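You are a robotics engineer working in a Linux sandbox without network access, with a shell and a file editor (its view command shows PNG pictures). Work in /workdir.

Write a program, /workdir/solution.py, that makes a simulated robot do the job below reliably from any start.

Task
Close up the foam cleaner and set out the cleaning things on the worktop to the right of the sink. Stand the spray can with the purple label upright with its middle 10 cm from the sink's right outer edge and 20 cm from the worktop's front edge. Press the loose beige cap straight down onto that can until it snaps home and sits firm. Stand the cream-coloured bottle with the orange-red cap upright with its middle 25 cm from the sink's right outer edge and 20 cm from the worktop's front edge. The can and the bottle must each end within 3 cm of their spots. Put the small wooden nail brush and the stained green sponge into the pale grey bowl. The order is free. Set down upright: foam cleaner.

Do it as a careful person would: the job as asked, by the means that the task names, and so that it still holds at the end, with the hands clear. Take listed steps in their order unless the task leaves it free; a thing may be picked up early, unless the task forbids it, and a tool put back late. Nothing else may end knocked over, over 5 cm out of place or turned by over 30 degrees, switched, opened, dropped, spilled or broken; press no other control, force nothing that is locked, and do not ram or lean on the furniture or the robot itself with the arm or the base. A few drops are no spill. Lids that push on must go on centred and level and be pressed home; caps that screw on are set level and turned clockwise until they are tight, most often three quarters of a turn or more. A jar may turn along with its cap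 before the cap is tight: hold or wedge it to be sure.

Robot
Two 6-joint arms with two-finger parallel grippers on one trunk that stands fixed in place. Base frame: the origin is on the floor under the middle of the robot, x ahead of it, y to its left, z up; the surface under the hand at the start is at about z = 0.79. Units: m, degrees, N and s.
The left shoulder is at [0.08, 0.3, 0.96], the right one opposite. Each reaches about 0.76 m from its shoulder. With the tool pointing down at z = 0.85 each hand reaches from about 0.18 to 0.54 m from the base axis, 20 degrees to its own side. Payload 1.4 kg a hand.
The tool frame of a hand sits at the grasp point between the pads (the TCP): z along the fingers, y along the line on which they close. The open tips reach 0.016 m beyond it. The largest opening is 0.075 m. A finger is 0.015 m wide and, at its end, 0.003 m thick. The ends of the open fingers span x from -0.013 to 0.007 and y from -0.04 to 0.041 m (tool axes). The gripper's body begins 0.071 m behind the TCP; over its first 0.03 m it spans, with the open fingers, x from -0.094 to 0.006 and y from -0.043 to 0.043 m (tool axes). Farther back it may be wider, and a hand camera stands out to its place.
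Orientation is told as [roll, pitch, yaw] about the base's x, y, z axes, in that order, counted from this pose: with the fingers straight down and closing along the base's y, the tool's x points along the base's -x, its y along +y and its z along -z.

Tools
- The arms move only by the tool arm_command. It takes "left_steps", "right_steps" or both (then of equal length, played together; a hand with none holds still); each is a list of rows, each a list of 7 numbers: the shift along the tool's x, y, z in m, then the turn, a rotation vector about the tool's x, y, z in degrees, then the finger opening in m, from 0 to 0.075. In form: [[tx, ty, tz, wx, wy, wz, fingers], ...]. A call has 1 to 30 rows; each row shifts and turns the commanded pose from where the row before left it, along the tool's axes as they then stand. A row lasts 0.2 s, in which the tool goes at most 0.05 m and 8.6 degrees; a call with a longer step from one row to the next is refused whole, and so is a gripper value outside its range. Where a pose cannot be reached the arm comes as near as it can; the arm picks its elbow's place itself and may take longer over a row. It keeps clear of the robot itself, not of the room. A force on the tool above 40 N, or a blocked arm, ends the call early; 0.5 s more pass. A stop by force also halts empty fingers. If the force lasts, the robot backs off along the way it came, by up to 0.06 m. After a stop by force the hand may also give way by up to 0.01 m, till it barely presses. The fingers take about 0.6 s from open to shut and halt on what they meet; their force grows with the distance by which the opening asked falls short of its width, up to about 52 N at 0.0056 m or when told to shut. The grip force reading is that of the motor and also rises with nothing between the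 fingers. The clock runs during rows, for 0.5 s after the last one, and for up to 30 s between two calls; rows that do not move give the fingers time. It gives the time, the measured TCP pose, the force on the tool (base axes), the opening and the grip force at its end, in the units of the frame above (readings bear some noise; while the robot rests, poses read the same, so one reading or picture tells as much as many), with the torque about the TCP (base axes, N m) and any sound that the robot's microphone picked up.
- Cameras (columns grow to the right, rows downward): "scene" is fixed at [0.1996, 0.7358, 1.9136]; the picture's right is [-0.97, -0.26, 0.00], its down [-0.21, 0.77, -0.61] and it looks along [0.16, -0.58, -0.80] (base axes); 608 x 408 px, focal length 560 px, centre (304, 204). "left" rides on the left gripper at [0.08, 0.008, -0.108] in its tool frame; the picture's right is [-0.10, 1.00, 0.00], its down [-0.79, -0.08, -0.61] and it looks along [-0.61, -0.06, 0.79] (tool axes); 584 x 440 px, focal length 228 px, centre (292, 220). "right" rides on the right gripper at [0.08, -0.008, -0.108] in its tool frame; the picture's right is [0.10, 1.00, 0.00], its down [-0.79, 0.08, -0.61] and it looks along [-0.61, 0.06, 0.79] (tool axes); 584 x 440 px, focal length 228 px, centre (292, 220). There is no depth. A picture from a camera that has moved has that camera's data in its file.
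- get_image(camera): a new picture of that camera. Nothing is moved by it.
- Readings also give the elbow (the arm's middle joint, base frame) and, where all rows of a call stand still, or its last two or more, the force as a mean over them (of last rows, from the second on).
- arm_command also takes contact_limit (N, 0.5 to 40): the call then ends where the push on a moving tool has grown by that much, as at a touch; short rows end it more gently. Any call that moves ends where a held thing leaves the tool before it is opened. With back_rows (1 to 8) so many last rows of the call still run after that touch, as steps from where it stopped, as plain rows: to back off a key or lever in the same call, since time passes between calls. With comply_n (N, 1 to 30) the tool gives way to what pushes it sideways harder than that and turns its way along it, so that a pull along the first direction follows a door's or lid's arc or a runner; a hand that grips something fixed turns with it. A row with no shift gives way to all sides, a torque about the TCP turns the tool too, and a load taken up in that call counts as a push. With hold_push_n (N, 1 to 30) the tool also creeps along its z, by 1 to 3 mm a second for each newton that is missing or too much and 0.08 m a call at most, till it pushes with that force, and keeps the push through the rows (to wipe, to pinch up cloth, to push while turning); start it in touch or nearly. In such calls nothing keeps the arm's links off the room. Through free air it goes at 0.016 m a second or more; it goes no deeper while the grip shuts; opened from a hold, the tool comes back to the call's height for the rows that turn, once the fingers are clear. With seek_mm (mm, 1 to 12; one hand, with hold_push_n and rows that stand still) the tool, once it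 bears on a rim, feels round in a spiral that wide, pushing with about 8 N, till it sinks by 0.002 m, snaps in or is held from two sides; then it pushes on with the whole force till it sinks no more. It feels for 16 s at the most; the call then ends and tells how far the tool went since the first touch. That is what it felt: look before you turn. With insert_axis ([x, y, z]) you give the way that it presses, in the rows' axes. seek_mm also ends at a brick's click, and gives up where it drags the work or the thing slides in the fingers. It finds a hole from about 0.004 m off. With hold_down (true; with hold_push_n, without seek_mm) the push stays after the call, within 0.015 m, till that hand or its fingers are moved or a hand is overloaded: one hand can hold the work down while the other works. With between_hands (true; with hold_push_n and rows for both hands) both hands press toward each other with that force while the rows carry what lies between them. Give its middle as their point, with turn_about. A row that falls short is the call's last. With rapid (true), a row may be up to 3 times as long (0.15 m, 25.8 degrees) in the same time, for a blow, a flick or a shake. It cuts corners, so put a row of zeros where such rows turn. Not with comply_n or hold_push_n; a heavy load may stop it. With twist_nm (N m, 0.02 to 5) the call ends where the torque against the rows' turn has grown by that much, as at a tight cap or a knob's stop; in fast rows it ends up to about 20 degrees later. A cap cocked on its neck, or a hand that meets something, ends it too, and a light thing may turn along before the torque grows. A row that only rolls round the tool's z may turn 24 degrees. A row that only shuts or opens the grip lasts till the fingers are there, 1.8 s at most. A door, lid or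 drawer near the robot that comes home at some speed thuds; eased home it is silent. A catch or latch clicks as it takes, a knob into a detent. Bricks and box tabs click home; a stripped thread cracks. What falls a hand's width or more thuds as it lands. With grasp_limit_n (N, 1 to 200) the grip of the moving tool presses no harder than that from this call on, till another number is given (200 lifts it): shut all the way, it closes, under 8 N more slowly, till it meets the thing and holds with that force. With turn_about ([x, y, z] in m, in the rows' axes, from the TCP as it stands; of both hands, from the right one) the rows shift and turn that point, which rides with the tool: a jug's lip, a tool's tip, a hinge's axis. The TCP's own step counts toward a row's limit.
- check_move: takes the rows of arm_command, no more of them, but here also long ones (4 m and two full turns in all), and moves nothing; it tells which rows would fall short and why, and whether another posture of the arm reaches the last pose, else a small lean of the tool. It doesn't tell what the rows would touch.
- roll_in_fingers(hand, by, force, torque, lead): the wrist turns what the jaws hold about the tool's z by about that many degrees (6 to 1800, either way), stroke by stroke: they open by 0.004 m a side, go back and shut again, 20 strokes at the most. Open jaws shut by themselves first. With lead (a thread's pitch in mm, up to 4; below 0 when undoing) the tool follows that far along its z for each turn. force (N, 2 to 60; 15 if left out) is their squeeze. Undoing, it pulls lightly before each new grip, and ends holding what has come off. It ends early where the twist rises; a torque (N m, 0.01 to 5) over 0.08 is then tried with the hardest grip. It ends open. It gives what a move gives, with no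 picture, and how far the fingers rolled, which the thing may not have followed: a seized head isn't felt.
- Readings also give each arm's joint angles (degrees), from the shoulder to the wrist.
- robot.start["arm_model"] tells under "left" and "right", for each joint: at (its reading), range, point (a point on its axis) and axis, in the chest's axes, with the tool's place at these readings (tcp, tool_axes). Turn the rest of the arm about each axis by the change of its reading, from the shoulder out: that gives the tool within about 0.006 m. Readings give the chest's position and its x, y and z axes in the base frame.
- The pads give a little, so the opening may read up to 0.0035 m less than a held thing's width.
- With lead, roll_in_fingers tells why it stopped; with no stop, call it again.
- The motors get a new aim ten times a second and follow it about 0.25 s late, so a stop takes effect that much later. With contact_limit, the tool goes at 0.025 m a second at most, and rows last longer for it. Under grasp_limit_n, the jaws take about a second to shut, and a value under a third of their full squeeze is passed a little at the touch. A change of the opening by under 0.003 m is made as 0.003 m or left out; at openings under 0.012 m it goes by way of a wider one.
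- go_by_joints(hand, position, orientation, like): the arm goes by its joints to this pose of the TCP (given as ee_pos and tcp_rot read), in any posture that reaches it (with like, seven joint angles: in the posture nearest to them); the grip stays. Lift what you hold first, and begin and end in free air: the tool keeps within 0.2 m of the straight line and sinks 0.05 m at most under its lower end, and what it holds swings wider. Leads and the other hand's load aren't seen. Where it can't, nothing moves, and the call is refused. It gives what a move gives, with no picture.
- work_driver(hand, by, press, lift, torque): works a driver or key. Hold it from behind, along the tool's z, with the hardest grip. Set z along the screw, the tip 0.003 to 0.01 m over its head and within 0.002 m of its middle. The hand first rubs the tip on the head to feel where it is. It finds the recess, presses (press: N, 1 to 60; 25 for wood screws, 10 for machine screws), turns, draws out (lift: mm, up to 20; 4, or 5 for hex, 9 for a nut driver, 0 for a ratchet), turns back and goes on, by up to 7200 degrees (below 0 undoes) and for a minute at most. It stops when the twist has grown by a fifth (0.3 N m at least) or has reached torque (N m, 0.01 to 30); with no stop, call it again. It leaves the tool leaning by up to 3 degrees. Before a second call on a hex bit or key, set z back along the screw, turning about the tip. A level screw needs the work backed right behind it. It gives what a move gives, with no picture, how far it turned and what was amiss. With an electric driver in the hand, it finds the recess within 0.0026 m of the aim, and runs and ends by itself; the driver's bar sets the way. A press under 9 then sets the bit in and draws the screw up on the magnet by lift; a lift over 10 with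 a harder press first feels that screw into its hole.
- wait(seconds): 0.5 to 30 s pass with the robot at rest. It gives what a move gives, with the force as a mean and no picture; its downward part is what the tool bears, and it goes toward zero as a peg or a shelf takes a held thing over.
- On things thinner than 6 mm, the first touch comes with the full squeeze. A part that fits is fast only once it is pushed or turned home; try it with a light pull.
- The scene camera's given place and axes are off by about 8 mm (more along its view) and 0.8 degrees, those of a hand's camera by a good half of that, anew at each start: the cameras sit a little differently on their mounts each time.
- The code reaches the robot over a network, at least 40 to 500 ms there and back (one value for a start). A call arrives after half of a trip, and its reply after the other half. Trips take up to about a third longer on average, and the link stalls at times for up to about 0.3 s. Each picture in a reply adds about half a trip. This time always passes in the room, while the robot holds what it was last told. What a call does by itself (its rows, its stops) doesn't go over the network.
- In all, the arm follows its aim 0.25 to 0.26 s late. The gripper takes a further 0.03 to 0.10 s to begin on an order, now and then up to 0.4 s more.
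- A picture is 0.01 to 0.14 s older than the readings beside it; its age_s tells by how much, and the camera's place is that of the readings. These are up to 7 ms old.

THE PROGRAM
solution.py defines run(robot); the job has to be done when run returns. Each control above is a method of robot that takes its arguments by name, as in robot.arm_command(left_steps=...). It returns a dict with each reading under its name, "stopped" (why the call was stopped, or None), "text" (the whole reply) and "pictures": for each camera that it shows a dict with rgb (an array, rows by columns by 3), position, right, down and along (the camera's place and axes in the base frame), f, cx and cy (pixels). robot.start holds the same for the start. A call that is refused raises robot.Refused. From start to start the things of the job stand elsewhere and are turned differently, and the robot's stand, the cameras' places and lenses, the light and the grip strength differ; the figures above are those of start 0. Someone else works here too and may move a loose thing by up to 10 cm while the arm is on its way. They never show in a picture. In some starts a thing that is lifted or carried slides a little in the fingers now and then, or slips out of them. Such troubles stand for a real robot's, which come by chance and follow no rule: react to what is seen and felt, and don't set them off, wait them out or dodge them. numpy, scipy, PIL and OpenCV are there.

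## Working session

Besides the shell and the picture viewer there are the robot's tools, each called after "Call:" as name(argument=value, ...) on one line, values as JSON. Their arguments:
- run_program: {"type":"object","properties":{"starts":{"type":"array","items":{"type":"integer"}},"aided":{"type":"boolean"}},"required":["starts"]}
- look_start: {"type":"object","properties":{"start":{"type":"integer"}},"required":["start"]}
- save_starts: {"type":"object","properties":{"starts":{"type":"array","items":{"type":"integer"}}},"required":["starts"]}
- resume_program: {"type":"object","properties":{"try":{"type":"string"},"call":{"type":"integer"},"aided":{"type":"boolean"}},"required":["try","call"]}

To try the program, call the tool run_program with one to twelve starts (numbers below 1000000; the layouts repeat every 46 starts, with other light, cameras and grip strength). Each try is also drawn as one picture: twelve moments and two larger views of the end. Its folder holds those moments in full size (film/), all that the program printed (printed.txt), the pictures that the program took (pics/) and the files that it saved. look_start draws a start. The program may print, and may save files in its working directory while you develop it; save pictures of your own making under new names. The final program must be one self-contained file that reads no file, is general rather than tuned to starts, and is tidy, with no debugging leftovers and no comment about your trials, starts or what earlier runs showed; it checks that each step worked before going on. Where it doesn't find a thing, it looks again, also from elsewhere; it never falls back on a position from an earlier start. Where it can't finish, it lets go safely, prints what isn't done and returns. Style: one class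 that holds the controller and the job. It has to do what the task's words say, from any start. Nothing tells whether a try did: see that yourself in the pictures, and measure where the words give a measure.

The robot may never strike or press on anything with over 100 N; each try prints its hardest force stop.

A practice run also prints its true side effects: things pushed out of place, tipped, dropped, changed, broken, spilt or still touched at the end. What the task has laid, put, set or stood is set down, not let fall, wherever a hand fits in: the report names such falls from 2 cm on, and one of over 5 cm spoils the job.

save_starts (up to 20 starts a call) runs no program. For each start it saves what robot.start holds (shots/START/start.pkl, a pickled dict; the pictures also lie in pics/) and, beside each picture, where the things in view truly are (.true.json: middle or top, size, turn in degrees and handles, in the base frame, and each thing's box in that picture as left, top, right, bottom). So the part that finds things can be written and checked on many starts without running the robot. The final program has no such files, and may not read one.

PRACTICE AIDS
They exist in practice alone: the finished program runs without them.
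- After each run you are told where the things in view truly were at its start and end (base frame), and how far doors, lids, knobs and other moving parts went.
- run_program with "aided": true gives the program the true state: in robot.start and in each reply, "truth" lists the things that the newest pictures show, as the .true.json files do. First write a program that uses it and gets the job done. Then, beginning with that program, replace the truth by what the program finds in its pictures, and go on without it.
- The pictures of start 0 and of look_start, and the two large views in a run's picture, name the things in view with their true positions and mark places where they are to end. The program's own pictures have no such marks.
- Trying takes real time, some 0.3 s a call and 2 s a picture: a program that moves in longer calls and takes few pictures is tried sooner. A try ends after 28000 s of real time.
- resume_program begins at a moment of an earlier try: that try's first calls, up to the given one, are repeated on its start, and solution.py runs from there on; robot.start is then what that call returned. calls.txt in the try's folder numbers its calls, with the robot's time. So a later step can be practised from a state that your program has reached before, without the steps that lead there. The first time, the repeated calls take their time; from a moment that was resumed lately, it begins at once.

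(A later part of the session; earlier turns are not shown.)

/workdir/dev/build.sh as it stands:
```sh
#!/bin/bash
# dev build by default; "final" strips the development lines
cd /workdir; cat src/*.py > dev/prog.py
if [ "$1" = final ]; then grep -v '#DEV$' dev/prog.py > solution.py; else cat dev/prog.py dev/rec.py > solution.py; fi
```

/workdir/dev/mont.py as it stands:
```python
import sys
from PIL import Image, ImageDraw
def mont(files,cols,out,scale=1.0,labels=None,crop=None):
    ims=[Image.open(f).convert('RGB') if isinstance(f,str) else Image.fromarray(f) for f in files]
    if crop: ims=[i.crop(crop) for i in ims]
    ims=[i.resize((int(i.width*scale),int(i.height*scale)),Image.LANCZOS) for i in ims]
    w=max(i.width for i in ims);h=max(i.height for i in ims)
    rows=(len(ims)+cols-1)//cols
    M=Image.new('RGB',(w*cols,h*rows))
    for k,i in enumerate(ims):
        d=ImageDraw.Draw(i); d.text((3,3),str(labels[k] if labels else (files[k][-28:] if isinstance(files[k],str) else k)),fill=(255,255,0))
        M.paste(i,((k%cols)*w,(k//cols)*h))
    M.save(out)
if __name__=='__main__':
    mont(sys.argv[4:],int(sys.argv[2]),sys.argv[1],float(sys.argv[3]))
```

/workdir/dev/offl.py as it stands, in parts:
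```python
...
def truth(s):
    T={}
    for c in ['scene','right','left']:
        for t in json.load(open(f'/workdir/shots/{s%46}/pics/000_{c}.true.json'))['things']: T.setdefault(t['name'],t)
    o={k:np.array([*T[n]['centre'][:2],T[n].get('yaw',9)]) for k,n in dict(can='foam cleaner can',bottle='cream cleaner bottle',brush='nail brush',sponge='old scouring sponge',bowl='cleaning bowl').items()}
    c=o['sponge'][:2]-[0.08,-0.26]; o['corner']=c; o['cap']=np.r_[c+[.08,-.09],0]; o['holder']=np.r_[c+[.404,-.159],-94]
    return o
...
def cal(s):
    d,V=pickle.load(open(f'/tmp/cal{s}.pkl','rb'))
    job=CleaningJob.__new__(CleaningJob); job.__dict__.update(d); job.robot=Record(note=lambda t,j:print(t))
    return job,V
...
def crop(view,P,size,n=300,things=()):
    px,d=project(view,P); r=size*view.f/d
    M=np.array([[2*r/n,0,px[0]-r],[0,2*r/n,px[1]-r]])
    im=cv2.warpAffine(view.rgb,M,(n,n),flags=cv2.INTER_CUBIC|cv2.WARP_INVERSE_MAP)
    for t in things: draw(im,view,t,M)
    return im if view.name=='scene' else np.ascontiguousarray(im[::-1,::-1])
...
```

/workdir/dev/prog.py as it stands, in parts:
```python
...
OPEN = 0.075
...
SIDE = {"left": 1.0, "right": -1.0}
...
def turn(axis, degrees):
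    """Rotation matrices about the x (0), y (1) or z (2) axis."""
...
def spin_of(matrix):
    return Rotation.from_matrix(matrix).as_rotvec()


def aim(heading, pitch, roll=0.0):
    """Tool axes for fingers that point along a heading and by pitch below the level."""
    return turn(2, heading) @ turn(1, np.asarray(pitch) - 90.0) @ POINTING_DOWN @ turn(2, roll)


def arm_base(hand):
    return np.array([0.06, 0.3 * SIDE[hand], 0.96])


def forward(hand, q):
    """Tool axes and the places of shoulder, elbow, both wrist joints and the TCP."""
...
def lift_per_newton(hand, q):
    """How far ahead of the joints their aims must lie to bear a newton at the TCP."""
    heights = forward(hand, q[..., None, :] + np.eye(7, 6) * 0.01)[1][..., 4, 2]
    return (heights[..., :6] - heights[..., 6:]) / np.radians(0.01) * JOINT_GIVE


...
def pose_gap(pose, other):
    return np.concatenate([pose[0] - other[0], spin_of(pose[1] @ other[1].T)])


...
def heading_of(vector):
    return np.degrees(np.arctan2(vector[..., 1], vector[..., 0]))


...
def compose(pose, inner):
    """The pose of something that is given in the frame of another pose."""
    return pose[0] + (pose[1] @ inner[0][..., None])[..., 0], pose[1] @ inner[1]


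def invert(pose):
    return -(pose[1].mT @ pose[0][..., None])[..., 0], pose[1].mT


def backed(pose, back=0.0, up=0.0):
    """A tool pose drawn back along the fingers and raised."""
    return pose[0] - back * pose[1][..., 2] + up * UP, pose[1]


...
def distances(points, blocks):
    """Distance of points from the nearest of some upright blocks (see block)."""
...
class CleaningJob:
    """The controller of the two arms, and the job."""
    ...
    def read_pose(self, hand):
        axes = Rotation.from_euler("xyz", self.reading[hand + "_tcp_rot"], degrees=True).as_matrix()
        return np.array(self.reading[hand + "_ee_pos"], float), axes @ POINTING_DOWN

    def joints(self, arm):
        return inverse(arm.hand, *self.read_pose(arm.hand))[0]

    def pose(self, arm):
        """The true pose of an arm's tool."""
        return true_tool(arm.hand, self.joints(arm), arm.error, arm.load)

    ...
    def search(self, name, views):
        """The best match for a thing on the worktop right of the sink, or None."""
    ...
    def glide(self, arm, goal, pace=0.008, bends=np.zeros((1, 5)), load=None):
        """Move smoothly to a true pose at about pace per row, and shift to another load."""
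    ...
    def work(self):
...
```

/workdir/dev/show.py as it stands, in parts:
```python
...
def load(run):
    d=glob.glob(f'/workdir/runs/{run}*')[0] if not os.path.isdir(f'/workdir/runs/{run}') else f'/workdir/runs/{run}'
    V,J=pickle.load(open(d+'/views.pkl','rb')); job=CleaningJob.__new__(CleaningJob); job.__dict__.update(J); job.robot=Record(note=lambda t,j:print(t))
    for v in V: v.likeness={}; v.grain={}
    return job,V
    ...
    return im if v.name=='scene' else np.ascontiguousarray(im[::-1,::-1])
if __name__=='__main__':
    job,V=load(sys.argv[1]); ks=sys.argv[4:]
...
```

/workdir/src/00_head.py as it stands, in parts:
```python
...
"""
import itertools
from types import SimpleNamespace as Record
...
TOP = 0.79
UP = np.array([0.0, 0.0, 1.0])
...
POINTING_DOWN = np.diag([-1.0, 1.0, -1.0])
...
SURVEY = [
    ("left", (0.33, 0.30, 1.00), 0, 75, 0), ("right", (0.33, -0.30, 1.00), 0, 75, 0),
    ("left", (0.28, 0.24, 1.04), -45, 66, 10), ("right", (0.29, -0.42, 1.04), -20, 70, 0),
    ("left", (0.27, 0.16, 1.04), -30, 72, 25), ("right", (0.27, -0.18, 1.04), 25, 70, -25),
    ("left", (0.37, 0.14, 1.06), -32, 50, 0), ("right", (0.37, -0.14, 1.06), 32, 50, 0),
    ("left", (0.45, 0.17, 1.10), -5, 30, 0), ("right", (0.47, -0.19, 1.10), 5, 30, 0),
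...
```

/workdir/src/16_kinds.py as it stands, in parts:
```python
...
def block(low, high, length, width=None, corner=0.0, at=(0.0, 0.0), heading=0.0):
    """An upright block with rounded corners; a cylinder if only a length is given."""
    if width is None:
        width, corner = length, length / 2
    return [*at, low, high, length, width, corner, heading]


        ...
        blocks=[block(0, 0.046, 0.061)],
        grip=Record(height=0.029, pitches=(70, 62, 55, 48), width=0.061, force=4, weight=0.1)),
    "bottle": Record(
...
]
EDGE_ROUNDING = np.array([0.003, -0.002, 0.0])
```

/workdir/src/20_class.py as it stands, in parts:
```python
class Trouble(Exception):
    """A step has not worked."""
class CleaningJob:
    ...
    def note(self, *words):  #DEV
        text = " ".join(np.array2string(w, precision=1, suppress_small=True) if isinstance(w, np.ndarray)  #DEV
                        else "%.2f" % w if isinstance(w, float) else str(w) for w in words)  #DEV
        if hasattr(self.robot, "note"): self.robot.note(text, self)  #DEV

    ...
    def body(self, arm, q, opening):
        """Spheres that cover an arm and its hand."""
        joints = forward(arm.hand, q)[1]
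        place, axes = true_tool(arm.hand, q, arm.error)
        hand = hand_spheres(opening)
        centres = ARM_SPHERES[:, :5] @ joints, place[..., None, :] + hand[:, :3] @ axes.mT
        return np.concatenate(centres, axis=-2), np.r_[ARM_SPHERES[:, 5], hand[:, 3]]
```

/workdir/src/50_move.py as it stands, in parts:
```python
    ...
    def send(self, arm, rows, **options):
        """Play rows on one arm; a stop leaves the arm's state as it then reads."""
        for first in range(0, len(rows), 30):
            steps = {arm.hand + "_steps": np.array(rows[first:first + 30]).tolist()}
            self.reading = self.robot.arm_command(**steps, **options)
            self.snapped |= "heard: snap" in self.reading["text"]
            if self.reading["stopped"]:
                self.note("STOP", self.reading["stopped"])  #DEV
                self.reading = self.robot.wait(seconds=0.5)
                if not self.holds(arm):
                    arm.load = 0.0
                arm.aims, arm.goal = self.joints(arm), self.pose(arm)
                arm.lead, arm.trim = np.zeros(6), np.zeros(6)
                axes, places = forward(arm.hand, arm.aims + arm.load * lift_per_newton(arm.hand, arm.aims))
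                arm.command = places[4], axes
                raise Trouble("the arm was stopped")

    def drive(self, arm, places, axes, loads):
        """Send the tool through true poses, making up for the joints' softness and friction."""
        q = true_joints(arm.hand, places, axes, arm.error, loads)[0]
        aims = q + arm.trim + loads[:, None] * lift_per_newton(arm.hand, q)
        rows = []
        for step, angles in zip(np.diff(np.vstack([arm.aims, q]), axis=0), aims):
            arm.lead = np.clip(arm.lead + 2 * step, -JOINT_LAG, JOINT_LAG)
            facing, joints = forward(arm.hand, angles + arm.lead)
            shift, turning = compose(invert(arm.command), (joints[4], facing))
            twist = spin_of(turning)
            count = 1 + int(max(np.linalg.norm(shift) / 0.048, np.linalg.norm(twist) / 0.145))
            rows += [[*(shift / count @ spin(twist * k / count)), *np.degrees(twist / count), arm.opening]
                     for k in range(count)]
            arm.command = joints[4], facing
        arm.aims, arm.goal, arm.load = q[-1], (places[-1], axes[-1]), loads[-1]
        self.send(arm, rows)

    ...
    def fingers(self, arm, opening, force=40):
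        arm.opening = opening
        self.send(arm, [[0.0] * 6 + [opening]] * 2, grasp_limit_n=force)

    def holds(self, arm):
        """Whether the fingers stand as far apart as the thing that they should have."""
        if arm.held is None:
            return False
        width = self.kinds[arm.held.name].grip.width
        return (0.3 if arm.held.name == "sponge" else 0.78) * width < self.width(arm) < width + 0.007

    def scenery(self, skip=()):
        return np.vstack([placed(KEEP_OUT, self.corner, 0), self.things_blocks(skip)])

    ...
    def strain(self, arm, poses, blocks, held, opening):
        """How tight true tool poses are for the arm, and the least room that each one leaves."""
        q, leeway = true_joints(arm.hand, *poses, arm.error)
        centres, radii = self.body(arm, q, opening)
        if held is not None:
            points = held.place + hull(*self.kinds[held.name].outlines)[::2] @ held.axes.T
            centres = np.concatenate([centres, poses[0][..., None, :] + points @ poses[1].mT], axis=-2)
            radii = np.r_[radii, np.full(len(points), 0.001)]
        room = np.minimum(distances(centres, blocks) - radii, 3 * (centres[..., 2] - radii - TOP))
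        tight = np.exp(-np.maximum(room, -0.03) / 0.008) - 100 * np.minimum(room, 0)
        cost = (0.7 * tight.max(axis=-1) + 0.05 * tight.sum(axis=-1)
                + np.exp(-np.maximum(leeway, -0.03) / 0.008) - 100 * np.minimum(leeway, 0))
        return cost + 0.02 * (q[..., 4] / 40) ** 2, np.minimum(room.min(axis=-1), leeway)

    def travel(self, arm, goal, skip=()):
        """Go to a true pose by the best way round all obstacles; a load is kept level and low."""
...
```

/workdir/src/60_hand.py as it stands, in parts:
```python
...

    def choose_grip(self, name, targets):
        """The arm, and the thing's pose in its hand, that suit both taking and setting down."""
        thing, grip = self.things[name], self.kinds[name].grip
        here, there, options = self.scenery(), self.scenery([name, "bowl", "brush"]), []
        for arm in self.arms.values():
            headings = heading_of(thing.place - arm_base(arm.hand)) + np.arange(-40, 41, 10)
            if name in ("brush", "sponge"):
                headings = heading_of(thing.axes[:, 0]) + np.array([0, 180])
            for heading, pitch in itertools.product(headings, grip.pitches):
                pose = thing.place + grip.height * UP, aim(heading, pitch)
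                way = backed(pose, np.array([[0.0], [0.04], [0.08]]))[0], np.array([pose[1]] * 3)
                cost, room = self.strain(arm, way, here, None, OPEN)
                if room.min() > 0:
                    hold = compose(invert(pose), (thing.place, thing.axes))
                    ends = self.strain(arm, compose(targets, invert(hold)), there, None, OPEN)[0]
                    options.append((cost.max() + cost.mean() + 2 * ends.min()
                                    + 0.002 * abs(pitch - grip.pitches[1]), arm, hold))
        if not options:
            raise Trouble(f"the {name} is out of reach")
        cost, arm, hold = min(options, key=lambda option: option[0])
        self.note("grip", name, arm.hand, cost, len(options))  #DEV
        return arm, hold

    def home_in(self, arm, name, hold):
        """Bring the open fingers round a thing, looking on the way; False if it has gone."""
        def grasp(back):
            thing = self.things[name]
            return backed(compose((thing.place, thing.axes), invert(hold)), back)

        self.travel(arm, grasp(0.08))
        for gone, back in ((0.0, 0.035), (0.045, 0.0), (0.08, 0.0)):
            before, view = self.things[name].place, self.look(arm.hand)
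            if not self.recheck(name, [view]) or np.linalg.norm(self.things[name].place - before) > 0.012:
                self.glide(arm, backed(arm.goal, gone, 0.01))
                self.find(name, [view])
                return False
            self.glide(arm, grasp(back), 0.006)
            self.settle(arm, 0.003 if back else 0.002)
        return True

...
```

```bash
cd /workdir/dev; grep -v "settle" ../runs/010_start14/notes.txt | awk -F'|' '($1>=105 && $1<=131) || $1<=22' | cut -c1-110; python3 show.py 010_start14 4 0.65 31 32 33 34 35 45 46 47
```

```text
21|10 corner [226. 251. 790.] [503, 697, 1105, 1251, 925, 1078, 1545, 989, 1110, 1264, 1134, 116, 213]
21|10 search can [532. 161. 790.] 99.16 0.48 0.43455055
21|10 search bottle [687. 179. 790.] -95.12 0.37 0.9004428
21|10 search holder [622.9  92.3 790. ] -95.52 0.44 0.5527954
21|10 search bowl [ 492. -324.  790.] 139.19 0.38 0.88045925
21|10 search brush [ 283. -154.  790.] 77.31 0.52 0.95020604
21|10 search sponge [303.  -6. 790.] -171.22 0.58 0.9495109
21|10 search cap [303.2 163.4 790. ] 123.95 0.38 0.87329274
22|11 search holder [623.7  93.3 790. ] -93.62 0.50 0.16210496
22|11 search sponge [316. -20. 790.] -141.28 0.22 0.00
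22|11 grip brush right 0.22 8
22|11 travel left [ 210.  520. 1030.] room [123.1  46.   46. ]
105|30   locate 111 [ 1.2  0.7 -0.9 -0.1  0.  -0.2]
105|31 recheck can [0. 0. 0.] 0.43 0.47
105|31 stood can 1.21
106|32 search holder [623.7  92.9 790. ] -94.07 0.50 0.13676998
106|32 search bowl [ 846.  -629.5  790. ] 95.87 0.12 0.75995487
106|32 grip cap left 1.18 72
106|32 travel right [ 210. -520. 1030.] room [39.7 39.7 47.1]
107|32 travel left [267.8 175.8 889.6] room [46.  42.9 42.9]
109|32   locate 320 [ 0.3  0.4  0.7 -0.1  0.2  0.1]
109|33 recheck cap [0. 0. 0.] 0.30 0.92
116|33   locate 320 [ 0.2  0.2  0.4 -0.1  0.1  0.1]
116|34 recheck cap [0. 0. 0.] 0.31 0.82
123|34   locate 307 [ 0.2 -0.1  0.3 -0.   0.1  0. ]
123|35 recheck cap [0. 0. 0.] 0.31 0.89
130|35 gripped cap 0.20 0.00
130|35 TROUBLE the cap is not in the fingers
130|35 release cap [244.  328.  921.1] 0.98
```

View /tmp/m.png

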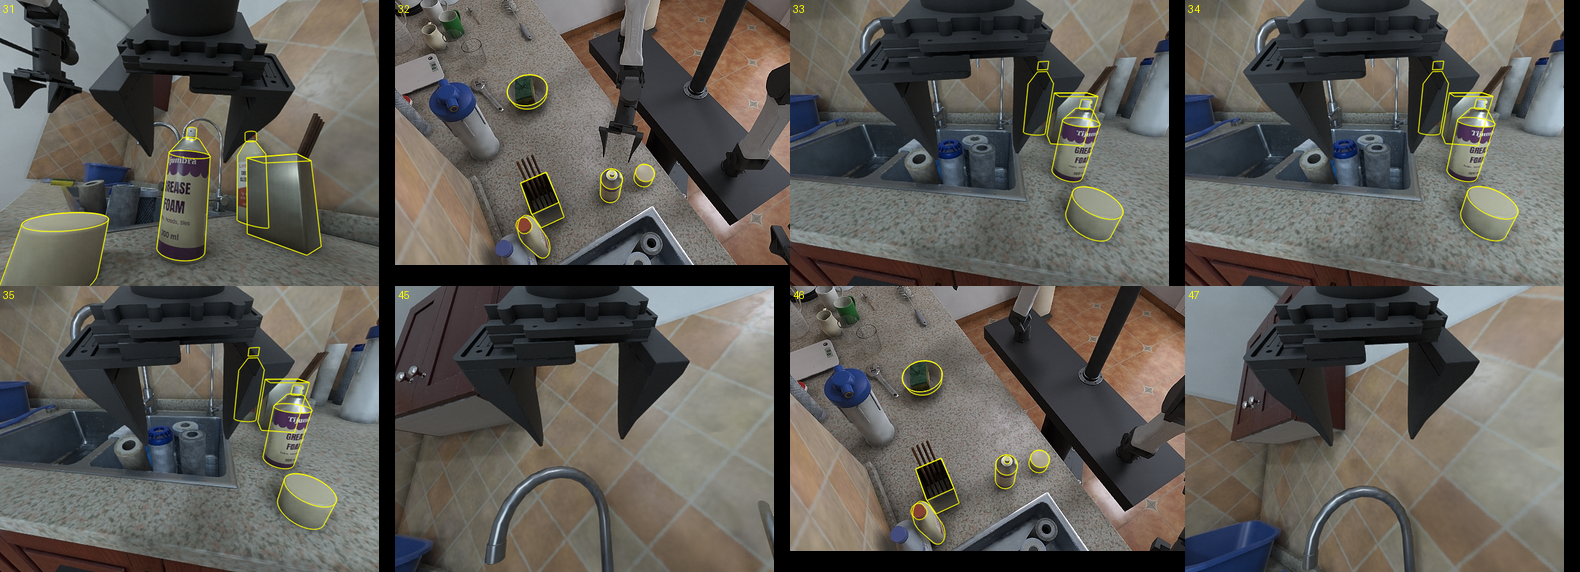

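```bash
cd /workdir/runs; grep "settle" 010_start14/notes.txt | awk -F'|' '($1>=105 && $1<=116)'; python3 - <<'E'
import pickle,re,glob,collections
L=pickle.load(open('010_start14/log.pkl','rb'))
known=('clock','left_','right_','chest','left joints','right joints')
for i,(n,k,r) in enumerate(L[:118]):
    if n=='arm_command':
        x=[l for l in r['text'].split('\n') if not l.startswith(known)]
        h='left' if 'left_steps' in k else 'right'
        if x or (h=='left' and i>20): print(i,h,len(k[h+'_steps']),r[h+'_ee_pos'],r[h+'_tcp_rot'],r[h+'_joint angles'],x)
C=collections.Counter()
for f in glob.glob('010_*/log.pkl'):
    for n,k,r in pickle.load(open(f,'rb')):
        if n=='arm_command':
            for l in r['text'].split('\n'):
                if not l.startswith(known): C[re.sub(r'[\d.]+','#',l)[:250]]+=1
for k,v in C.items(): print(v,k)
E
```

```text
110|33   settle [-46.7 157.1 103.1  -0.5   1.   32.7]
111|33   settle [-46.7 157.1 103.   -0.5   1.   32.7]
112|33   settle [-46.7 157.1 103.   -0.5   1.   32.7]
113|33   settle [-46.8 157.1 102.9  -0.5   1.   32.7]
114|33   settle [-46.8 157.1 102.9  -0.5   1.   32.7]
23 left 26 [0.2057, 0.5191, 1.0272] [0.4, -22.1, 52.4] [-56.5, -11.9, 0.0, 104.7, 65.1, 88.8, -3.8] []
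108 left 26 [0.235, 0.33, 0.9514] [0.0, -24.4, 11.0] [-9.5, -35.6, 0.0, 136.3, 54.9, 90.6, 1.4] ["left hand out of reach, approached as far as the arm can: row 15 (row 15: the arm would meet the robot's body; short by 0.02 m and 4.0 degrees)"]
110 left 9 [0.235, 0.33, 0.9514] [0.0, -24.4, 11.0] [-9.5, -35.6, 0.0, 136.3, 54.9, 90.6, 1.4] ["left hand out of reach, approached as far as the arm can: row 1 (row 1: the arm would meet the robot's body; short by 0.004 m and 0.0 degrees)"]
111 left 2 [0.235, 0.33, 0.9513] [0.0, -24.4, 11.0] [-9.5, -35.6, 0.0, 136.3, 54.9, 90.6, 1.4] ["left hand out of reach, approached as far as the arm can: row 1 (row 1: the arm would meet the robot's body; short by 0.023 m and 3.0 degrees)"]
112 left 2 [0.235, 0.33, 0.9513] [0.0, -24.4, 11.0] [-9.5, -35.6, 0.0, 136.3, 54.9, 90.6, 1.4] []
113 left 2 [0.2349, 0.33, 0.9512] [0.0, -24.4, 11.0] [-9.5, -35.6, 0.0, 136.3, 54.9, 90.6, 1.4] []
114 left 2 [0.2349, 0.33, 0.9512] [0.0, -24.4, 11.0] [-9.5, -35.6, 0.0, 136.3, 54.9, 90.6, 1.4] []
115 left 2 [0.2349, 0.33, 0.9512] [0.0, -24.4, 11.0] [-9.5, -35.6, 0.0, 136.3, 54.9, 90.6, 1.4] []
117 left 7 [0.2376, 0.3308, 0.9496] [0.0, -24.9, 11.1] [-9.6, -35.3, 0.0, 136.7, 53.8, 90.6, 1.4] ["left hand out of reach, approached as far as the arm can: row 3 (row 3: the arm would meet the robot's body; short by 0.007 m and 0.0 degrees)"]
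4 heard: snap
4 left hand out of reach, approached as far as the arm can: row # (row #: the arm would meet the robot's body; short by # m and # degrees)
1 left hand out of reach, approached as far as the arm can: row # (row #: joint # at its end (# is at the shoulder); short by # m and # degrees)
```

```bash
cd /workdir; cat > dev/exp4.py <<'E'


import re
def run(robot):
    job=CleaningJob(robot); known=('clock','left_','right_','chest','left joints','right joints')
    job.holds=lambda a:False
    out=open('out.txt','w')
    def rows_to(h,cur,Q):
        rows=[]
        for q in Q:
            R,P=forward(h,np.array(q,float)); sh,tn=compose(invert(cur),(P[4],R)); rows.append([*sh,*np.degrees(spin_of(tn)),OPEN]); cur=P[4],R
        return np.array(rows).tolist()
    for h in SIDE:
        arm=job.arms[h]; job.glide(arm,(np.array([.33,.3*SIDE[h],1.05]),aim(0,70)),.025)
    for h in SIDE:
        arm=job.arms[h]
        for q1 in (-70,-50,-30,-10,10,30,50,70):
            line=[]
            for q3 in (110,135,160):
                Q=[[q1/2,5,90,50,0,0],[q1,5,90,40,0,0]]+[[q1,q2,q3,np.clip(140-q2-q3,-80,80),0,0] for q2 in range(0,-62,-4)]
                t=robot.check_move(**{h+'_steps':rows_to(h,arm.command,Q)})['text']
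                m=re.search(r'row (\d+): ([^;]*)',t)
                line.append((Q[int(m[1])-1][1],m[2][-14:]) if m else t[:60])
            print(h,q1,line,file=out)
    print(t,file=out)
    # resync test
    arm=job.arms['left']
    def rep(w):
        print(w,(job.joints(arm)).round(2),(pose_gap(job.read_pose('left'),arm.command)*([1000]*3+[57.3]*3)).round(1),job.reading['stopped'],job.reading['clock'],[l for l in job.reading['text'].split('\n') if not l.startswith(known)],file=out)
    rep('before')
    job.glide(arm,(np.array([.2,.25,.92]),aim(-20,65)),.02); rep('short')
    p,R=job.read_pose('left')
    job.reading=robot.arm_command(left_steps=[[0,0,0,0,0,0,OPEN]]); arm.command=p,R; rep('still')
    job.reading=robot.arm_command(left_steps=[[0,0,0,0,0,0,OPEN]]); rep('still')
    try:
        job.reading=robot.go_by_joints(hand='left',position=job.reading['left_ee_pos'],orientation=job.reading['left_tcp_rot'],like=job.reading['left_joint angles']); rep('gbj')
    except robot.Refused as e: print('refused',e,file=out)
    arm.aims,arm.goal=job.joints(arm),job.pose(arm)
    for g in [([.33,.3,1.05],0,70),([.5,.3,1.1],0,30),([.21,.52,1.03],55,65),([.33,.3,1.05],0,70)]:
        job.glide(arm,(np.array(g[0]),aim(*g[1:])),.02); rep('moved')
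    p,R=job.read_pose('left'); arm.command=p,R
    job.reading=robot.go_by_joints(hand='left',position=job.reading['left_ee_pos'],orientation=job.reading['left_tcp_rot'],like=job.reading['left_joint angles']); rep('gbj')
    for g in [([.5,.3,1.1],0,30),([.21,.52,1.03],55,65),([.33,.3,1.05],0,70)]:
        job.glide(arm,(np.array(g[0]),aim(*g[1:])),.02); rep('moved')
    out.close()
E
cat dev/prog.py dev/exp4.py > solution.py
```

```text
(no output)
```

Call:
run_program(starts=[14])

```text
start 14: the program ran to its end; ended at 45 s after 62 calls; force stops 0; side effects: none; picture: runs/011_start14/film.png
truly, at the start (base frame, m): foam cleaner can middle [0.531, 0.17, 0.865], turned -82.0 degrees; sink-side worktop top [0.39, 0.09, 0.79], turned -90.0 degrees; cream cleaner bottle middle [0.687, 0.189, 0.911], turned -98.0 degrees; nail brush middle [0.281, -0.151, 0.807], turned -102.0 degrees; cleaning bowl middle [0.493, -0.32, 0.824], turned 0.0 degrees; old scouring sponge middle [0.3, 0.0, 0.808]; used sediment cartridge middle [0.414, 0.357, 0.727], turned -90.0 degrees; foam can cap middle [0.3, 0.17, 0.813], turned -90.0 degrees; foam can button middle [0.531, 0.17, 0.951], slid to -0.0 (shut 0.0, open 0.003); used carbon block cartridge middle [0.477, 0.385, 0.725], turned -80.0 degrees; used granular carbon cartridge middle [0.438, 0.445, 0.726], turned -90.0 degrees; used sediment cartridge middle [0.406, 0.5, 0.729], turned -89.0 degrees; adjustable spanner middle [0.63, -0.43, 0.798], turned -78.0 degrees; chopstick holder middle [0.624, 0.101, 0.865], turned -94.0 degrees; chopstick middle [0.6, 0.075, 0.905], turned -90.0 degrees; drinking tap lever middle [0.701, 0.293, 0.829], turned to 90.0 degrees (shut 0.0, open 90.0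)
truly, at the end (base frame, m): foam cleaner can middle [0.531, 0.17, 0.865], turned -82.0 degrees; sink-side worktop top [0.39, 0.09, 0.79], turned -90.0 degrees; cream cleaner bottle middle [0.687, 0.189, 0.911], turned -98.0 degrees; nail brush middle [0.281, -0.151, 0.807], turned -102.0 degrees; cleaning bowl middle [0.493, -0.32, 0.824], turned 0.0 degrees; old scouring sponge middle [0.3, 0.0, 0.808]; foam can button middle [0.531, 0.17, 0.951], slid to -0.0 (shut 0.0, open 0.003); foam can cap middle [0.3, 0.17, 0.813], turned -90.0 degrees; used sediment cartridge middle [0.414, 0.357, 0.727], turned -90.0 degrees; used carbon block cartridge middle [0.477, 0.385, 0.725], turned -80.0 degrees; cream cleaner bottle cap middle [0.687, 0.189, 1.026], turned -98.0 degrees; used granular carbon cartridge middle [0.438, 0.445, 0.726], turned -90.0 degrees; chopstick middle [0.6, 0.075, 0.905], turned -90.0 degrees; used sediment cartridge middle [0.406, 0.5, 0.729], turned -89.0 degrees; chopstick middle [0.614, 0.074, 0.905], turned -90.0 degrees; pre-filter head middle [0.72, -0.21, 1.087], turned -90.0 degrees
truly, parts that move: foam can button slides from 0 (shut) to 3 (open) mm: -0 at the start, -0 to -0 on the way, -0 at the end; drinking tap lever turns from 0 (shut) to 90 (open) degrees: 90 at the start, 90 to 90 on the way, 90 at the end
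```

```bash
cd /workdir; cat runs/011_start14/out.txt | cut -c1-330; bash dev/build.sh
```

```text
left -70 ['every row is in reach', 'every row is in reach', (0, "e robot's body")]
left -50 ['every row is in reach', 'every row is in reach', (0, "e robot's body")]
left -30 ['every row is in reach', 'every row is in reach', (-4, "e robot's body")]
left -10 ['every row is in reach', 'every row is in reach', (-44, "e robot's body")]
left 10 ['every row is in reach', 'every row is in reach', (-44, "e robot's body")]
left 30 ['every row is in reach', 'every row is in reach', (0, "e robot's body")]
left 50 ['every row is in reach', 'every row is in reach', (0, "e robot's body")]
left 70 ['every row is in reach', 'every row is in reach', (0, "e robot's body")]
right -70 ['every row is in reach', 'every row is in reach', (0, "e robot's body")]
right -50 ['every row is in reach', 'every row is in reach', (0, "e robot's body")]
right -30 ['every row is in reach', 'every row is in reach', (0, "e robot's body")]
right -10 ['every row is in reach', 'every row is in reach', (-44, "e robot's body")]
right 10 ['every row is in reach', 'every row is in reach', (-44, "e robot's body")]
right 30 ['every row is in reach', 'every row is in reach', (-4, "e robot's body")]
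right 50 ['every row is in reach', 'every row is in reach', (0, "e robot's body")]
right 70 ['every row is in reach', 'every row is in reach', (0, "e robot's body")]
right hand would fall short: row 3, 4, 5, 6, 7, 8, 9, 10, 11, 12, 14, 15, 16, 17, 18 (row 3: the arm would meet the robot's body; short by 0.081 m and 2.0 degrees; no clear posture reaches the last pose from here; it does with the tool turned by [-14.0, 23.0, 14.0] degrees about the base axes)
before [-1.700e-01 -7.490e+00  9.450e+01  7.189e+01 -1.300e-01 -7.000e-02] [ 2.1 -0.2 -3.  -0.1  0.3 -0.2] None 5.1 []
short [-11.86 -35.63 135.72  55.16   1.58   3.21] [31.2 12.2 31.7  0.2  1.4  4.4] None 9.8 ["left hand out of reach, approached as far as the arm can: row 9 (row 9: the arm would meet the robot's body; short by 0.005 m and 0.0 degrees)"]
still [-11.9  -35.63 135.74  55.13   1.57   3.18] [ 0.  -0.1 -0.1  0.   0.   0. ] None 10.6 []
still [-11.9  -35.65 135.75  55.15   1.57   3.17] [-0.1 -0.1 -0.1  0.   0.   0. ] None 11.3 []
gbj [-11.79 -35.65 135.75  55.15   1.71   3.28] [-0.1 -0.1 -0.1 -0.1  0.  -0. ] None 12.1 []
moved [ 2.000e-02 -7.570e+00  9.478e+01  7.209e+01  1.000e-02  3.000e-01] [-1.4 -1.3  0.2 -0.1 -0.3 -0.8] None 14.6 []
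moved [ 2.700e-01 -3.710e+00  9.913e+01  2.348e+01 -1.400e-01  3.000e-02] [-1.6  0.3  2.8  0.2 -0.3 -0.2] None 18.4 []
moved [ 55.85 -13.76 105.62  62.64   0.42   0.68] [ 1.1 -2.  -0.7 -0.2 -0.4 -0. ] None 24.6 []
moved [ 7.000e-02 -7.530e+00  9.485e+01  7.199e+01  2.000e-02  6.000e-02] [-1.1  1.9 -0.2  0.2 -0.3  0.5] None 29.5 []
gbj [ 9.000e-02 -7.440e+00  9.472e+01  7.202e+01  3.000e-02  8.000e-02] [0.4 0.1 0.2 0.  0.  0. ] None 30.3 []
moved [-0.19 -3.8  98.88 23.92  0.33  0.3 ] [-2.5 -0.   3.9  0.  -0.2 -0.1] None 34.1 []
moved [ 55.81 -13.5  105.24  62.66   0.29   0.82] [ 1.7 -0.6  0.2 -0.  -0.3 -0.1] None 40.2 []
moved [-1.000e-01 -7.570e+00  9.502e+01  7.176e+01  1.400e-01  9.000e-02] [-0.7  0.8 -0.7  0.1 -0.4  0.3] None 45.2 []
```

```bash
cd /workdir
python3 - <<'E'
p='src/16_kinds.py'; s=open(p).read()
s=s.replace("EDGE_ROUNDING =","""ROBOT_BODY = np.array([block(0, 0.81, 0.32, 1.2)]
                      + [block(0, 1.1, 0.09, at=arm_base(hand)[:2]) for hand in SIDE])
EDGE_ROUNDING =""")
s=s.replace("width=0.061, force=4,","width=0.061, force=3,")
open(p,'w').write(s)
p='src/50_move.py'; s=open(p).read()
a=s.index('            if self.reading["stopped"]:'); b=s.index("    def drive(")
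s=s[:a]+'''            if self.reading["stopped"] or "out of reach" in self.reading["text"]:
                self.note("STOP", self.reading["stopped"], self.reading["text"][:150].replace("\\n", " "))  #DEV
                self.take_stock(arm)
                raise Trouble("the arm was stopped")

    def take_stock(self, arm):
        """Command an arm to stay where it has come to rest."""
        self.reading = self.robot.wait(seconds=0.5)
        arm.load = max(arm.load, 0.0) if self.holds(arm) else 0.0
        arm.aims, arm.goal = self.joints(arm), self.pose(arm)
        arm.lead, arm.trim = np.zeros(6), np.zeros(6)
        axes, places = forward(arm.hand, arm.aims + arm.load * lift_per_newton(arm.hand, arm.aims))
        arm.command = places[4], axes
        with contextlib.suppress(self.robot.Refused):
            self.reading = self.robot.go_by_joints(
                hand=arm.hand, position=places[4].tolist(), like=self.reading[arm.hand + "_joint angles"],
                orientation=Rotation.from_matrix(axes @ POINTING_DOWN).as_euler("xyz", degrees=True).tolist())

'''+s[b:]
s=s.replace('''        return (0.3 if arm.held.name == "sponge" else 0.78) * width < self.width(arm) < width + 0.007''','''        return 0.4 * width < self.width(arm) < width + 0.009''')
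s=s.replace('''        centres, radii = self.body(arm, q, opening)
        if held''','''        centres, radii = self.body(arm, q, opening)
        leeway = np.minimum(leeway, distances(centres[..., -1, :], ROBOT_BODY) - radii[-1])
        if held''')
open(p,'w').write(s)
p='src/00_head.py'; s=open(p).read()
s=s.replace("import itertools","import contextlib\nimport itertools")
open(p,'w').write(s)
p='src/60_hand.py'; s=open(p).read()
a=s.index("    def choose_grip("); b=s.index("    def home_in(")
s=s[:a]+'''    def opening_for(self, name):
        return min(self.kinds[name].grip.width + 0.02, OPEN)

    def choose_grip(self, name, targets):
        """The arm, and the thing's pose in its hand, that suit both taking and setting down."""
        thing, grip, opening = self.things[name], self.kinds[name].grip, self.opening_for(name)
        here, there, options = self.scenery(), self.scenery([name, "bowl"]), []
        for arm in self.arms.values():
            headings = heading_of(thing.place - arm_base(arm.hand)) + np.arange(-40, 41, 10)
            shifts = leans = [0.0]
            if name in ("brush", "sponge"):
                headings = heading_of(thing.axes[:, 0]) + np.array([0, 180])
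                shifts, leans = (0.0, -0.012, 0.012, -0.024, 0.024), (0, -10, 10, -20, 20)
            heading, pitch, shift, lean = np.array(list(itertools.product(
                headings, grip.pitches, shifts, leans))).T
            places = thing.place + grip.height * UP + shift[:, None] * thing.axes[:, 0]
            axes = turn(2, heading) @ turn(0, lean) @ aim(0, pitch)
            way = backed((places, np.array([axes] * 3)), np.array([0.0, 0.04, 0.08])[:, None, None])
            cost, room = self.strain(arm, way, here, None, opening)
            cost = (cost.max(axis=0) + cost.mean(axis=0) + 0.002 * np.abs(pitch - grip.pitches[1])
                    + (shift / 0.035) ** 2 + (lean / 20) ** 2)
            for k in np.argsort(cost)[:16]:
                if room[:, k].min() > 0:
                    hold = compose(invert((places[k], axes[k])), (thing.place, thing.axes))
                    ends, left = self.strain(arm, compose(targets, invert(hold)), there, None, opening)
                    options.append((cost[k] + 2 * ends.min(), arm, hold))
                    options[-1] += ((pitch[k], shift[k], lean[k], room[:, k].min(), left[ends.argmin()]),)  #DEV
        if not options:
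            raise Trouble(f"the {name} is out of reach")
        best = min(options, key=lambda option: option[0])
        self.note("grip", name, best[1].hand, best[0], len(options), np.array(best[3]) * [1, 1000, 1, 1000, 1000])  #DEV
        return best[1:3]

'''+s[b:]
s=s.replace('''        self.travel(arm, grasp(0.08))
        for gone''','''        self.travel(arm, grasp(0.08))
        if arm.opening != self.opening_for(name):
            self.fingers(arm, self.opening_for(name))
        for gone''')
open(p,'w').write(s)
E
bash dev/build.sh
cat > dev/fake.py <<'E'
# kinematic stand-in: planning only, on the true layouts
from offl import *
class Fake(CleaningJob):
    def __init__(s,lay,verbose=False):
        s.lines=[]; s.verbose=verbose
        st=pickle.load(open(f'/workdir/shots/{lay}/start.pkl','rb'))
        super().__init__(Record(start=st,note=s.log,Refused=KeyError)); s.T=truth(lay); s.minroom=1; s.rows=0
    def log(s,t,j):
        s.lines.append(t)
        if s.verbose and not t.startswith('  '): print(t)
    def joints(s,arm): return getattr(arm,'aims',None) if hasattr(arm,'aims') else super().joints(arm)
    def width(s,arm): return s.kinds[arm.held.name].grip.width if arm.held else arm.opening
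    def send(s,arm,rows,**k):
        s.rows+=len(rows)
        if arm.load<-12: s.snapped=True
    def look(s,n): return Record(place=np.zeros(3))
    def recheck(s,n,v): return True
    def see_held(s,arm): return None
    def glance(s): pass
    def seen_in_bowl(s,n,v): return True
    def find(s,n,v=()): pass
    def survey(s):
        s.corner=np.r_[s.T['corner'],TOP]
        for h,place,*a in SURVEY[-2:]: s.glide(s.arms[h],(np.array(place),aim(*a)))
        s.things={n:Record(name=n,place=np.r_[s.T[n][:2],TOP],axes=turn(2,s.T[n][2])) for n in s.T if n!='corner'}
if __name__=='__main__':
    import re
    for lay in (map(int,sys.argv[1:]) if sys.argv[1:] else range(46)):
        j=Fake(lay,len(sys.argv)==2); t=time.time()
        try: j.work()
        except Trouble as e: print('FAIL',e)
        G=[re.sub(r'\s+',' ',re.sub(r'(\w\w)\w+ ([lr])\w+ (\S+) \d+',r'\1 \2 \3',l[5:])).replace('. ',' ').replace('.]',']') for l in j.lines if l.startswith('grip ')]
        rooms=[min(map(float,l.split('room')[1].strip(' []').split())) for l in j.lines if l.startswith('travel')]
        print(lay,'|'.join(G),'room %.0f rows %d t%.0f'%(min(rooms),j.rows,time.time()-t),flush=True)
E
cd dev; (python3 fake.py $(seq 0 22) > /tmp/f1 2>&1 & python3 fake.py $(seq 23 45) > /tmp/f2 2>&1; wait); cat /tmp/f1 /tmp/f2 | sed -E 's/([0-9])\.[0-9]([] ])/\1\2/g' | cut -c1-200
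```

```text
0 br r 0.70 [60 0 0 6 52]|sp r 1.01 [60 0 0 3 53]|ca r 1.16 [22 0 0 2 50]|ca r 1.19 [62 0 0 3 20]|bo l 0.91 [ 3 0 0 5 48] room 10 rows 763 t8
1 br r 0.70 [70 0 0 6 32]|sp r 1.01 [60 0 0 3 62]|ca l 1.19 [22 0 0 2 36]|ca r 1.18 [62 0 0 3 20]|bo r 0.78 [ 3 0 0 5 57] room 10 rows 804 t10
2 br r 0.71 [60 0 0 6 41]|sp r 1.02 [60 0 0 3 39]|ca r 1.17 [22 0 0 2 56]|ca r 1.18 [62 0 0 3 20]|bo r 0.78 [ 3 0 0 5 57] room 10 rows 725 t7
Trouble in standing the can on its spot: the can is out of reach.
Trouble in standing the can on its spot: the can is out of reach.
Trouble in closing the can: there is no clear way for the arm.
Trouble in closing the can: there is no clear way for the arm.
3 br r 0.71 [60 0 0 6 40]|sp r 1.03 [60 0 0 3 34]|ca r 131.05 [ 62 0 0 3 -218]|ca r 131.05 [ 62 0 0 3 -218]|bo r 0.76 [ 3 0 0 5 57] room -175 rows 595 t8
4 br r 0.66 [70 0 0 6 64]|sp r 1.00 [70 0 0 3 35]|ca r 1.17 [22 0 0 2 45]|ca l 1.19 [62 0 0 3 20]|bo l 0.72 [ 3 0 0 5 56 ] room 10 rows 784 t11
Trouble in standing the can on its spot: the can is out of reach.
Trouble in standing the can on its spot: the can is out of reach.
Trouble in closing the can: there is no clear way for the arm.
Trouble in closing the can: there is no clear way for the arm.
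5 br r 0.66 [ 70 0 0 6 100]|sp r 0.97 [70 0 0 3 89]|ca l 102.10 [ 62 0 0 3 -80 ]|ca l 102.10 [ 62 0 0 3 -80 ]|bo l 0.70 [ 9 0 0 5 118 ] room -97 rows 610 t9
6 br r 0.71 [60 0 0 6 71]|sp r 1.01 [60 0 0 3 69]|ca r 1.18 [22 0 0 2 57]|ca r 1.18 [62 0 0 3 20]|bo r 0.78 [ 3 0 0 5 57] room 10 rows 746 t9
7 br r 0.66 [70 0 0 6 83]|sp r 0.97 [70 0 0 3 82]|ca r 1.16 [22 0 0 2 54]|ca l 1.19 [62 0 0 3 20]|bo l 0.72 [ 3 0 0 5 56 ] room 10 rows 754 t9
8 br r 0.70 [60 0 0 6 67]|sp r 1.00 [60 0 0 3 68]|ca r 1.17 [22 0 0 2 41]|ca r 1.18 [62 0 0 3 20]|bo r 0.78 [ 3 0 0 5 57] room 10 rows 738 t7
Trouble in standing the can on its spot: the can is out of reach.
Trouble in standing the can on its spot: the can is out of reach.
Trouble in closing the can: there is no clear way for the arm.
Trouble in closing the can: there is no clear way for the arm.
9 br r 0.69 [70 0 0 6 36]|sp r 1.01 [60 0 0 3 69]|ca r 133.76 [ 62 0 0 3 -230]|ca r 133.76 [ 62 0 0 3 -230]|bo r 0.76 [ 3 0 0 5 57] room -190 rows 592 t8
10 br r 0.66 [70 0 0 6 67]|sp r 0.98 [70 0 0 3 42]|ca r 1.16 [22 0 0 2 57]|ca r 1.19 [62 0 0 3 20]|bo l 0.91 [ 3 0 0 5 48] room 10 rows 768 t7
11 br r 0.91 [50 12 0 6 84]|sp r 0.97 [ 70 0 0 3 116]|ca r 1.16 [22 0 0 2 51]|ca r 1.19 [62 0 0 3 20]|bo l 0.91 [ 3 0 0 5 48] room 7 rows 739 t8
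12 br r 0.66 [ 70 0 0 6 114]|sp r 0.98 [70 0 0 3 60]|ca r 1.16 [22 0 0 2 54]|ca l 1.18 [62 0 0 3 20]|bo l 0.69 [15 0 0 5 66] room 9 rows 771 t9
13 br r 0.65 [70 0 0 6 95]|sp r 0.97 [70 0 0 3 91]|ca r 1.18 [22 0 0 2 54]|ca l 1.19 [62 0 0 3 20]|bo l 0.72 [ 3 0 0 5 56 ] room 10 rows 761 t11
14 br r 0.66 [ 70 0 0 6 104]|sp r 0.98 [70 0 0 3 71]|ca r 1.16 [22 0 0 2 70]|ca l 1.19 [62 0 0 3 20]|bo l 0.69 [22 0 0 5 69] room 8 rows 782 t11
15 br r 0.70 [60 0 0 6 54]|sp r 1.01 [60 0 0 3 55]|ca l 1.19 [22 0 0 2 36]|ca r 1.18 [62 0 0 3 20]|bo r 0.78 [ 3 0 0 5 57] room 10 rows 818 t11
16 br r 0.65 [70 0 0 6 54]|sp r 0.97 [70 0 0 3 52]|ca r 1.16 [22 0 0 2 51]|ca l 1.19 [62 0 0 3 20]|bo l 0.72 [ 3 0 0 5 56 ] room 10 rows 737 t10
17 br r 0.66 [70 0 0 6 67]|sp r 0.97 [70 0 0 3 68]|ca l 1.19 [22 0 0 2 37 ]|ca r 1.18 [62 0 0 3 20]|bo r 0.78 [ 3 0 0 5 57] room 10 rows 795 t10
18 br r 0.66 [ 70 0 0 6 104]|sp r 0.97 [70 0 0 3 99]|ca l 1.20 [22 0 0 2 31]|ca l 1.19 [62 0 0 3 20]|bo l 0.72 [ 3 0 0 5 56 ] room 10 rows 733 t10
19 br r 0.66 [ 70 0 0 6 100]|sp r 0.98 [70 0 0 3 51]|ca l 1.18 [22 0 0 2 40 ]|ca r 1.18 [62 0 0 3 20]|bo r 0.78 [ 3 0 0 5 57] room 10 rows 800 t12
20 br r 0.69 [60 0 0 6 61]|sp r 1.01 [60 0 0 3 63]|ca l 1.19 [22 0 0 2 34]|ca l 1.19 [62 0 0 3 20]|bo l 0.72 [ 3 0 0 5 56 ] room 10 rows 757 t8
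21 br r 0.66 [70 0 0 6 67]|sp r 1.00 [70 0 0 3 35]|ca r 1.17 [22 0 0 2 59]|ca l 1.19 [62 0 0 3 20]|bo l 0.72 [ 3 0 0 5 56 ] room 10 rows 757 t10
22 br r 0.71 [60 0 0 6 45]|sp r 1.03 [60 0 0 3 36]|ca l 1.18 [22 0 0 2 40 ]|ca l 1.19 [62 0 0 3 20]|bo l 0.72 [ 3 0 0 5 56 ] room 10 rows 772 t8
23 br r 0.67 [70 0 0 6 54]|sp r 0.98 [70 0 0 3 45]|ca r 1.16 [22 0 0 2 71]|ca l 1.18 [62 0 0 3 20]|bo l 0.69 [15 0 0 5 66] room 9 rows 763 t10
24 br r 0.71 [60 0 0 6 62]|sp r 1.03 [60 0 0 3 39]|ca r 1.18 [22 0 0 2 41]|ca r 1.18 [62 0 0 3 20]|bo r 0.78 [ 3 0 0 5 57] room 10 rows 744 t9
25 br r 0.66 [ 70 0 0 6 109]|sp r 0.98 [70 0 0 3 72]|ca r 1.16 [22 0 0 2 63]|ca l 1.18 [62 0 0 3 20]|bo l 0.70 [ 9 0 0 5 74] room -2 rows 778 t10
26 br r 0.67 [70 0 0 6 83]|sp r 0.97 [70 0 0 3 73]|ca r 1.17 [22 0 0 2 39]|ca r 1.18 [62 0 0 3 20]|bo r 0.78 [ 3 0 0 5 57] room 10 rows 714 t7
27 br r 0.65 [70 0 0 6 82]|sp r 0.97 [70 0 0 3 81]|ca l 1.20 [22 0 0 2 30]|ca l 1.19 [62 0 0 3 20]|bo l 0.72 [ 3 0 0 5 56 ] room 10 rows 729 t8
28 br r 0.66 [70 0 0 6 80]|sp r 0.97 [70 0 0 3 79]|ca r 1.18 [22 0 0 2 53]|ca r 1.18 [62 0 0 3 20]|bo r 0.78 [ 3 0 0 5 57] room 10 rows 715 t9
29 br r 0.66 [ 70 0 0 6 106]|sp r 0.97 [ 70 0 0 3 107]|ca l 1.19 [22 0 0 2 31 ]|ca l 1.18 [62 0 0 3 20]|bo l 0.69 [15 0 0 5 66] room 9 rows 752 t10
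30 br r 0.66 [70 0 0 6 57]|sp r 0.97 [70 0 0 3 59]|ca l 1.22 [22 0 0 2 31]|ca r 1.18 [62 0 0 3 20]|bo r 0.78 [ 3 0 0 5 57] room 10 rows 794 t11
31 br r 0.71 [60 0 0 6 53]|sp r 1.03 [60 0 0 3 40]|ca r 1.16 [22 0 0 2 52]|ca l 1.19 [62 0 0 3 20]|bo l 0.72 [ 3 0 0 5 56 ] room 10 rows 775 t10
32 br r 0.68 [60 0 0 6 58]|sp r 1.03 [70 0 0 3 32]|ca r 1.17 [22 0 0 2 46]|ca r 1.19 [62 0 0 3 20]|bo r 0.70 [15 0 0 5 64 ] room 10 rows 732 t8
33 br r 0.66 [ 70 0 0 6 105]|sp r 0.98 [70 0 0 3 89]|ca r 1.16 [22 0 0 2 64]|ca l 1.18 [62 0 0 3 20]|bo l 0.70 [ 9 0 0 5 74] room -2 rows 768 t9
34 br r 0.67 [70 0 0 6 47]|sp r 0.99 [70 0 0 3 46]|ca r 1.17 [22 0 0 2 48]|ca r 1.19 [62 0 0 3 20]|bo r 0.70 [15 0 0 5 64 ] room 10 rows 720 t8
35 br r 0.66 [70 0 0 6 82]|sp r 0.98 [70 0 0 3 74]|ca l 1.19 [22 0 0 2 35]|ca l 1.18 [62 0 0 3 20]|bo l 0.69 [15 0 0 5 66] room 9 rows 764 t10
36 br r 0.66 [70 0 0 6 48]|sp r 0.97 [70 0 0 3 47]|ca r 1.17 [22 0 0 2 44]|ca r 1.18 [62 0 0 3 20]|bo r 0.78 [ 3 0 0 5 57] room 10 rows 715 t8
37 br r 0.66 [70 0 0 6 87]|sp r 0.97 [70 0 0 3 86]|ca r 1.16 [22 0 0 2 49]|ca r 1.19 [62 0 0 3 20]|bo l 0.91 [ 3 0 0 5 48] room 10 rows 762 t8
38 br r 0.75 [50 0 0 6 67]|sp r 1.10 [50 0 0 3 37]|ca r 1.17 [22 0 0 2 47]|ca r 1.18 [62 0 0 3 20]|bo r 0.78 [ 3 0 0 5 57] room 7 rows 717 t8
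39 br r 0.70 [60 0 0 6 54]|sp r 1.02 [60 0 0 3 38]|ca r 1.18 [22 0 0 2 43]|ca r 1.18 [62 0 0 3 20]|bo r 0.74 [ 3 0 0 5 55] room 5 rows 717 t7
40 br r 0.65 [70 0 0 6 63]|sp r 0.98 [70 0 0 3 57]|ca l 1.21 [22 0 0 2 30]|ca l 1.19 [62 0 0 3 20]|bo l 0.69 [22 0 0 5 69] room 8 rows 773 t10
41 br r 0.66 [ 70 0 0 6 101]|sp r 0.98 [70 0 0 3 56]|ca r 1.18 [22 0 0 2 70]|ca l 1.18 [62 0 0 3 20]|bo l 0.70 [ 9 0 0 5 74] room -2 rows 784 t11
42 br r 0.65 [70 0 0 6 62]|sp r 0.97 [70 0 0 3 65]|ca r 1.17 [22 0 0 2 47]|ca r 1.18 [62 0 0 3 20]|bo r 0.78 [ 3 0 0 5 57] room 10 rows 711 t9
43 br r 0.67 [70 0 0 6 73]|sp r 1.00 [70 0 0 3 36]|ca l 1.18 [22 0 0 2 38]|ca l 1.19 [62 0 0 3 20]|bo l 0.72 [ 3 0 0 5 56 ] room 10 rows 756 t11
44 br r 0.67 [ 70 0 0 6 100]|sp r 0.97 [70 0 0 3 72]|ca r 1.17 [22 0 0 2 41]|ca r 1.18 [62 0 0 3 20]|bo r 0.78 [ 3 0 0 5 57] room 10 rows 724 t8
45 br r 0.66 [70 0 0 6 85]|sp r 0.97 [70 0 0 3 76]|ca r 1.16 [22 0 0 2 59]|ca r 1.19 [62 0 0 3 20]|bo l 0.91 [ 3 0 0 5 48] room 10 rows 770 t8
```

```bash
cd /workdir/dev; python3 fake.py 25 | grep -v "^press" | tail -8 | cut -c1-120; python3 - <<'E'
from offl import *
print(sorted([(tuple((truth(s)['can'][:2]-truth(s)['corner']).round(3).tolist()),s) for s in range(46)],reverse=True)[:14])
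job,V=cal(5); c=job.things['can'].place
mont([crop(V[k],c+.08*UP,.17,330,[job.things[n] for n in('can','holder','bottle')]) for k in (4,6,9,11)],4,'/tmp/m.png',1)
E
```

```text
grip bottle left 0.70 16 [ 9.   0.   0.   5.6 74.1]
travel left [ 660.1  157.3 1034.5] room [-2.5 -2.5 46.1]
gripped bottle 30.00 0.10
travel left [ 470.  -40. 1036.] room [ 9.6  9.6 39. ]
release bottle [470. -40. 788.] 0.00
stood bottle 0.00
travel left [ 210.  520. 1030.] room [56.7 51.1 51.1]
25 br r 0.66 [ 70 0 0 6 109.9]|sp r 0.98 [70 0 0 3 72.7]|ca r 1.16 [22 0 0 2.5 63.8]|ca l 1.18 [62 0 0 3.1 20.4]|bo l 0.
[((0.516, -0.17), 9), ((0.504, -0.184), 3), ((0.409, -0.068), 5), ((0.393, -0.027), 15), ((0.392, -0.031), 18), ((0.388, -0.047), 30), ((0.381, -0.046), 35), ((0.379, -0.043), 1), ((0.378, -0.052), 17), ((0.377, -0.032), 22), ((0.376, -0.034), 40), ((0.375, -0.031), 20), ((0.373, -0.031), 27), ((0.371, -0.054), 29)]
```

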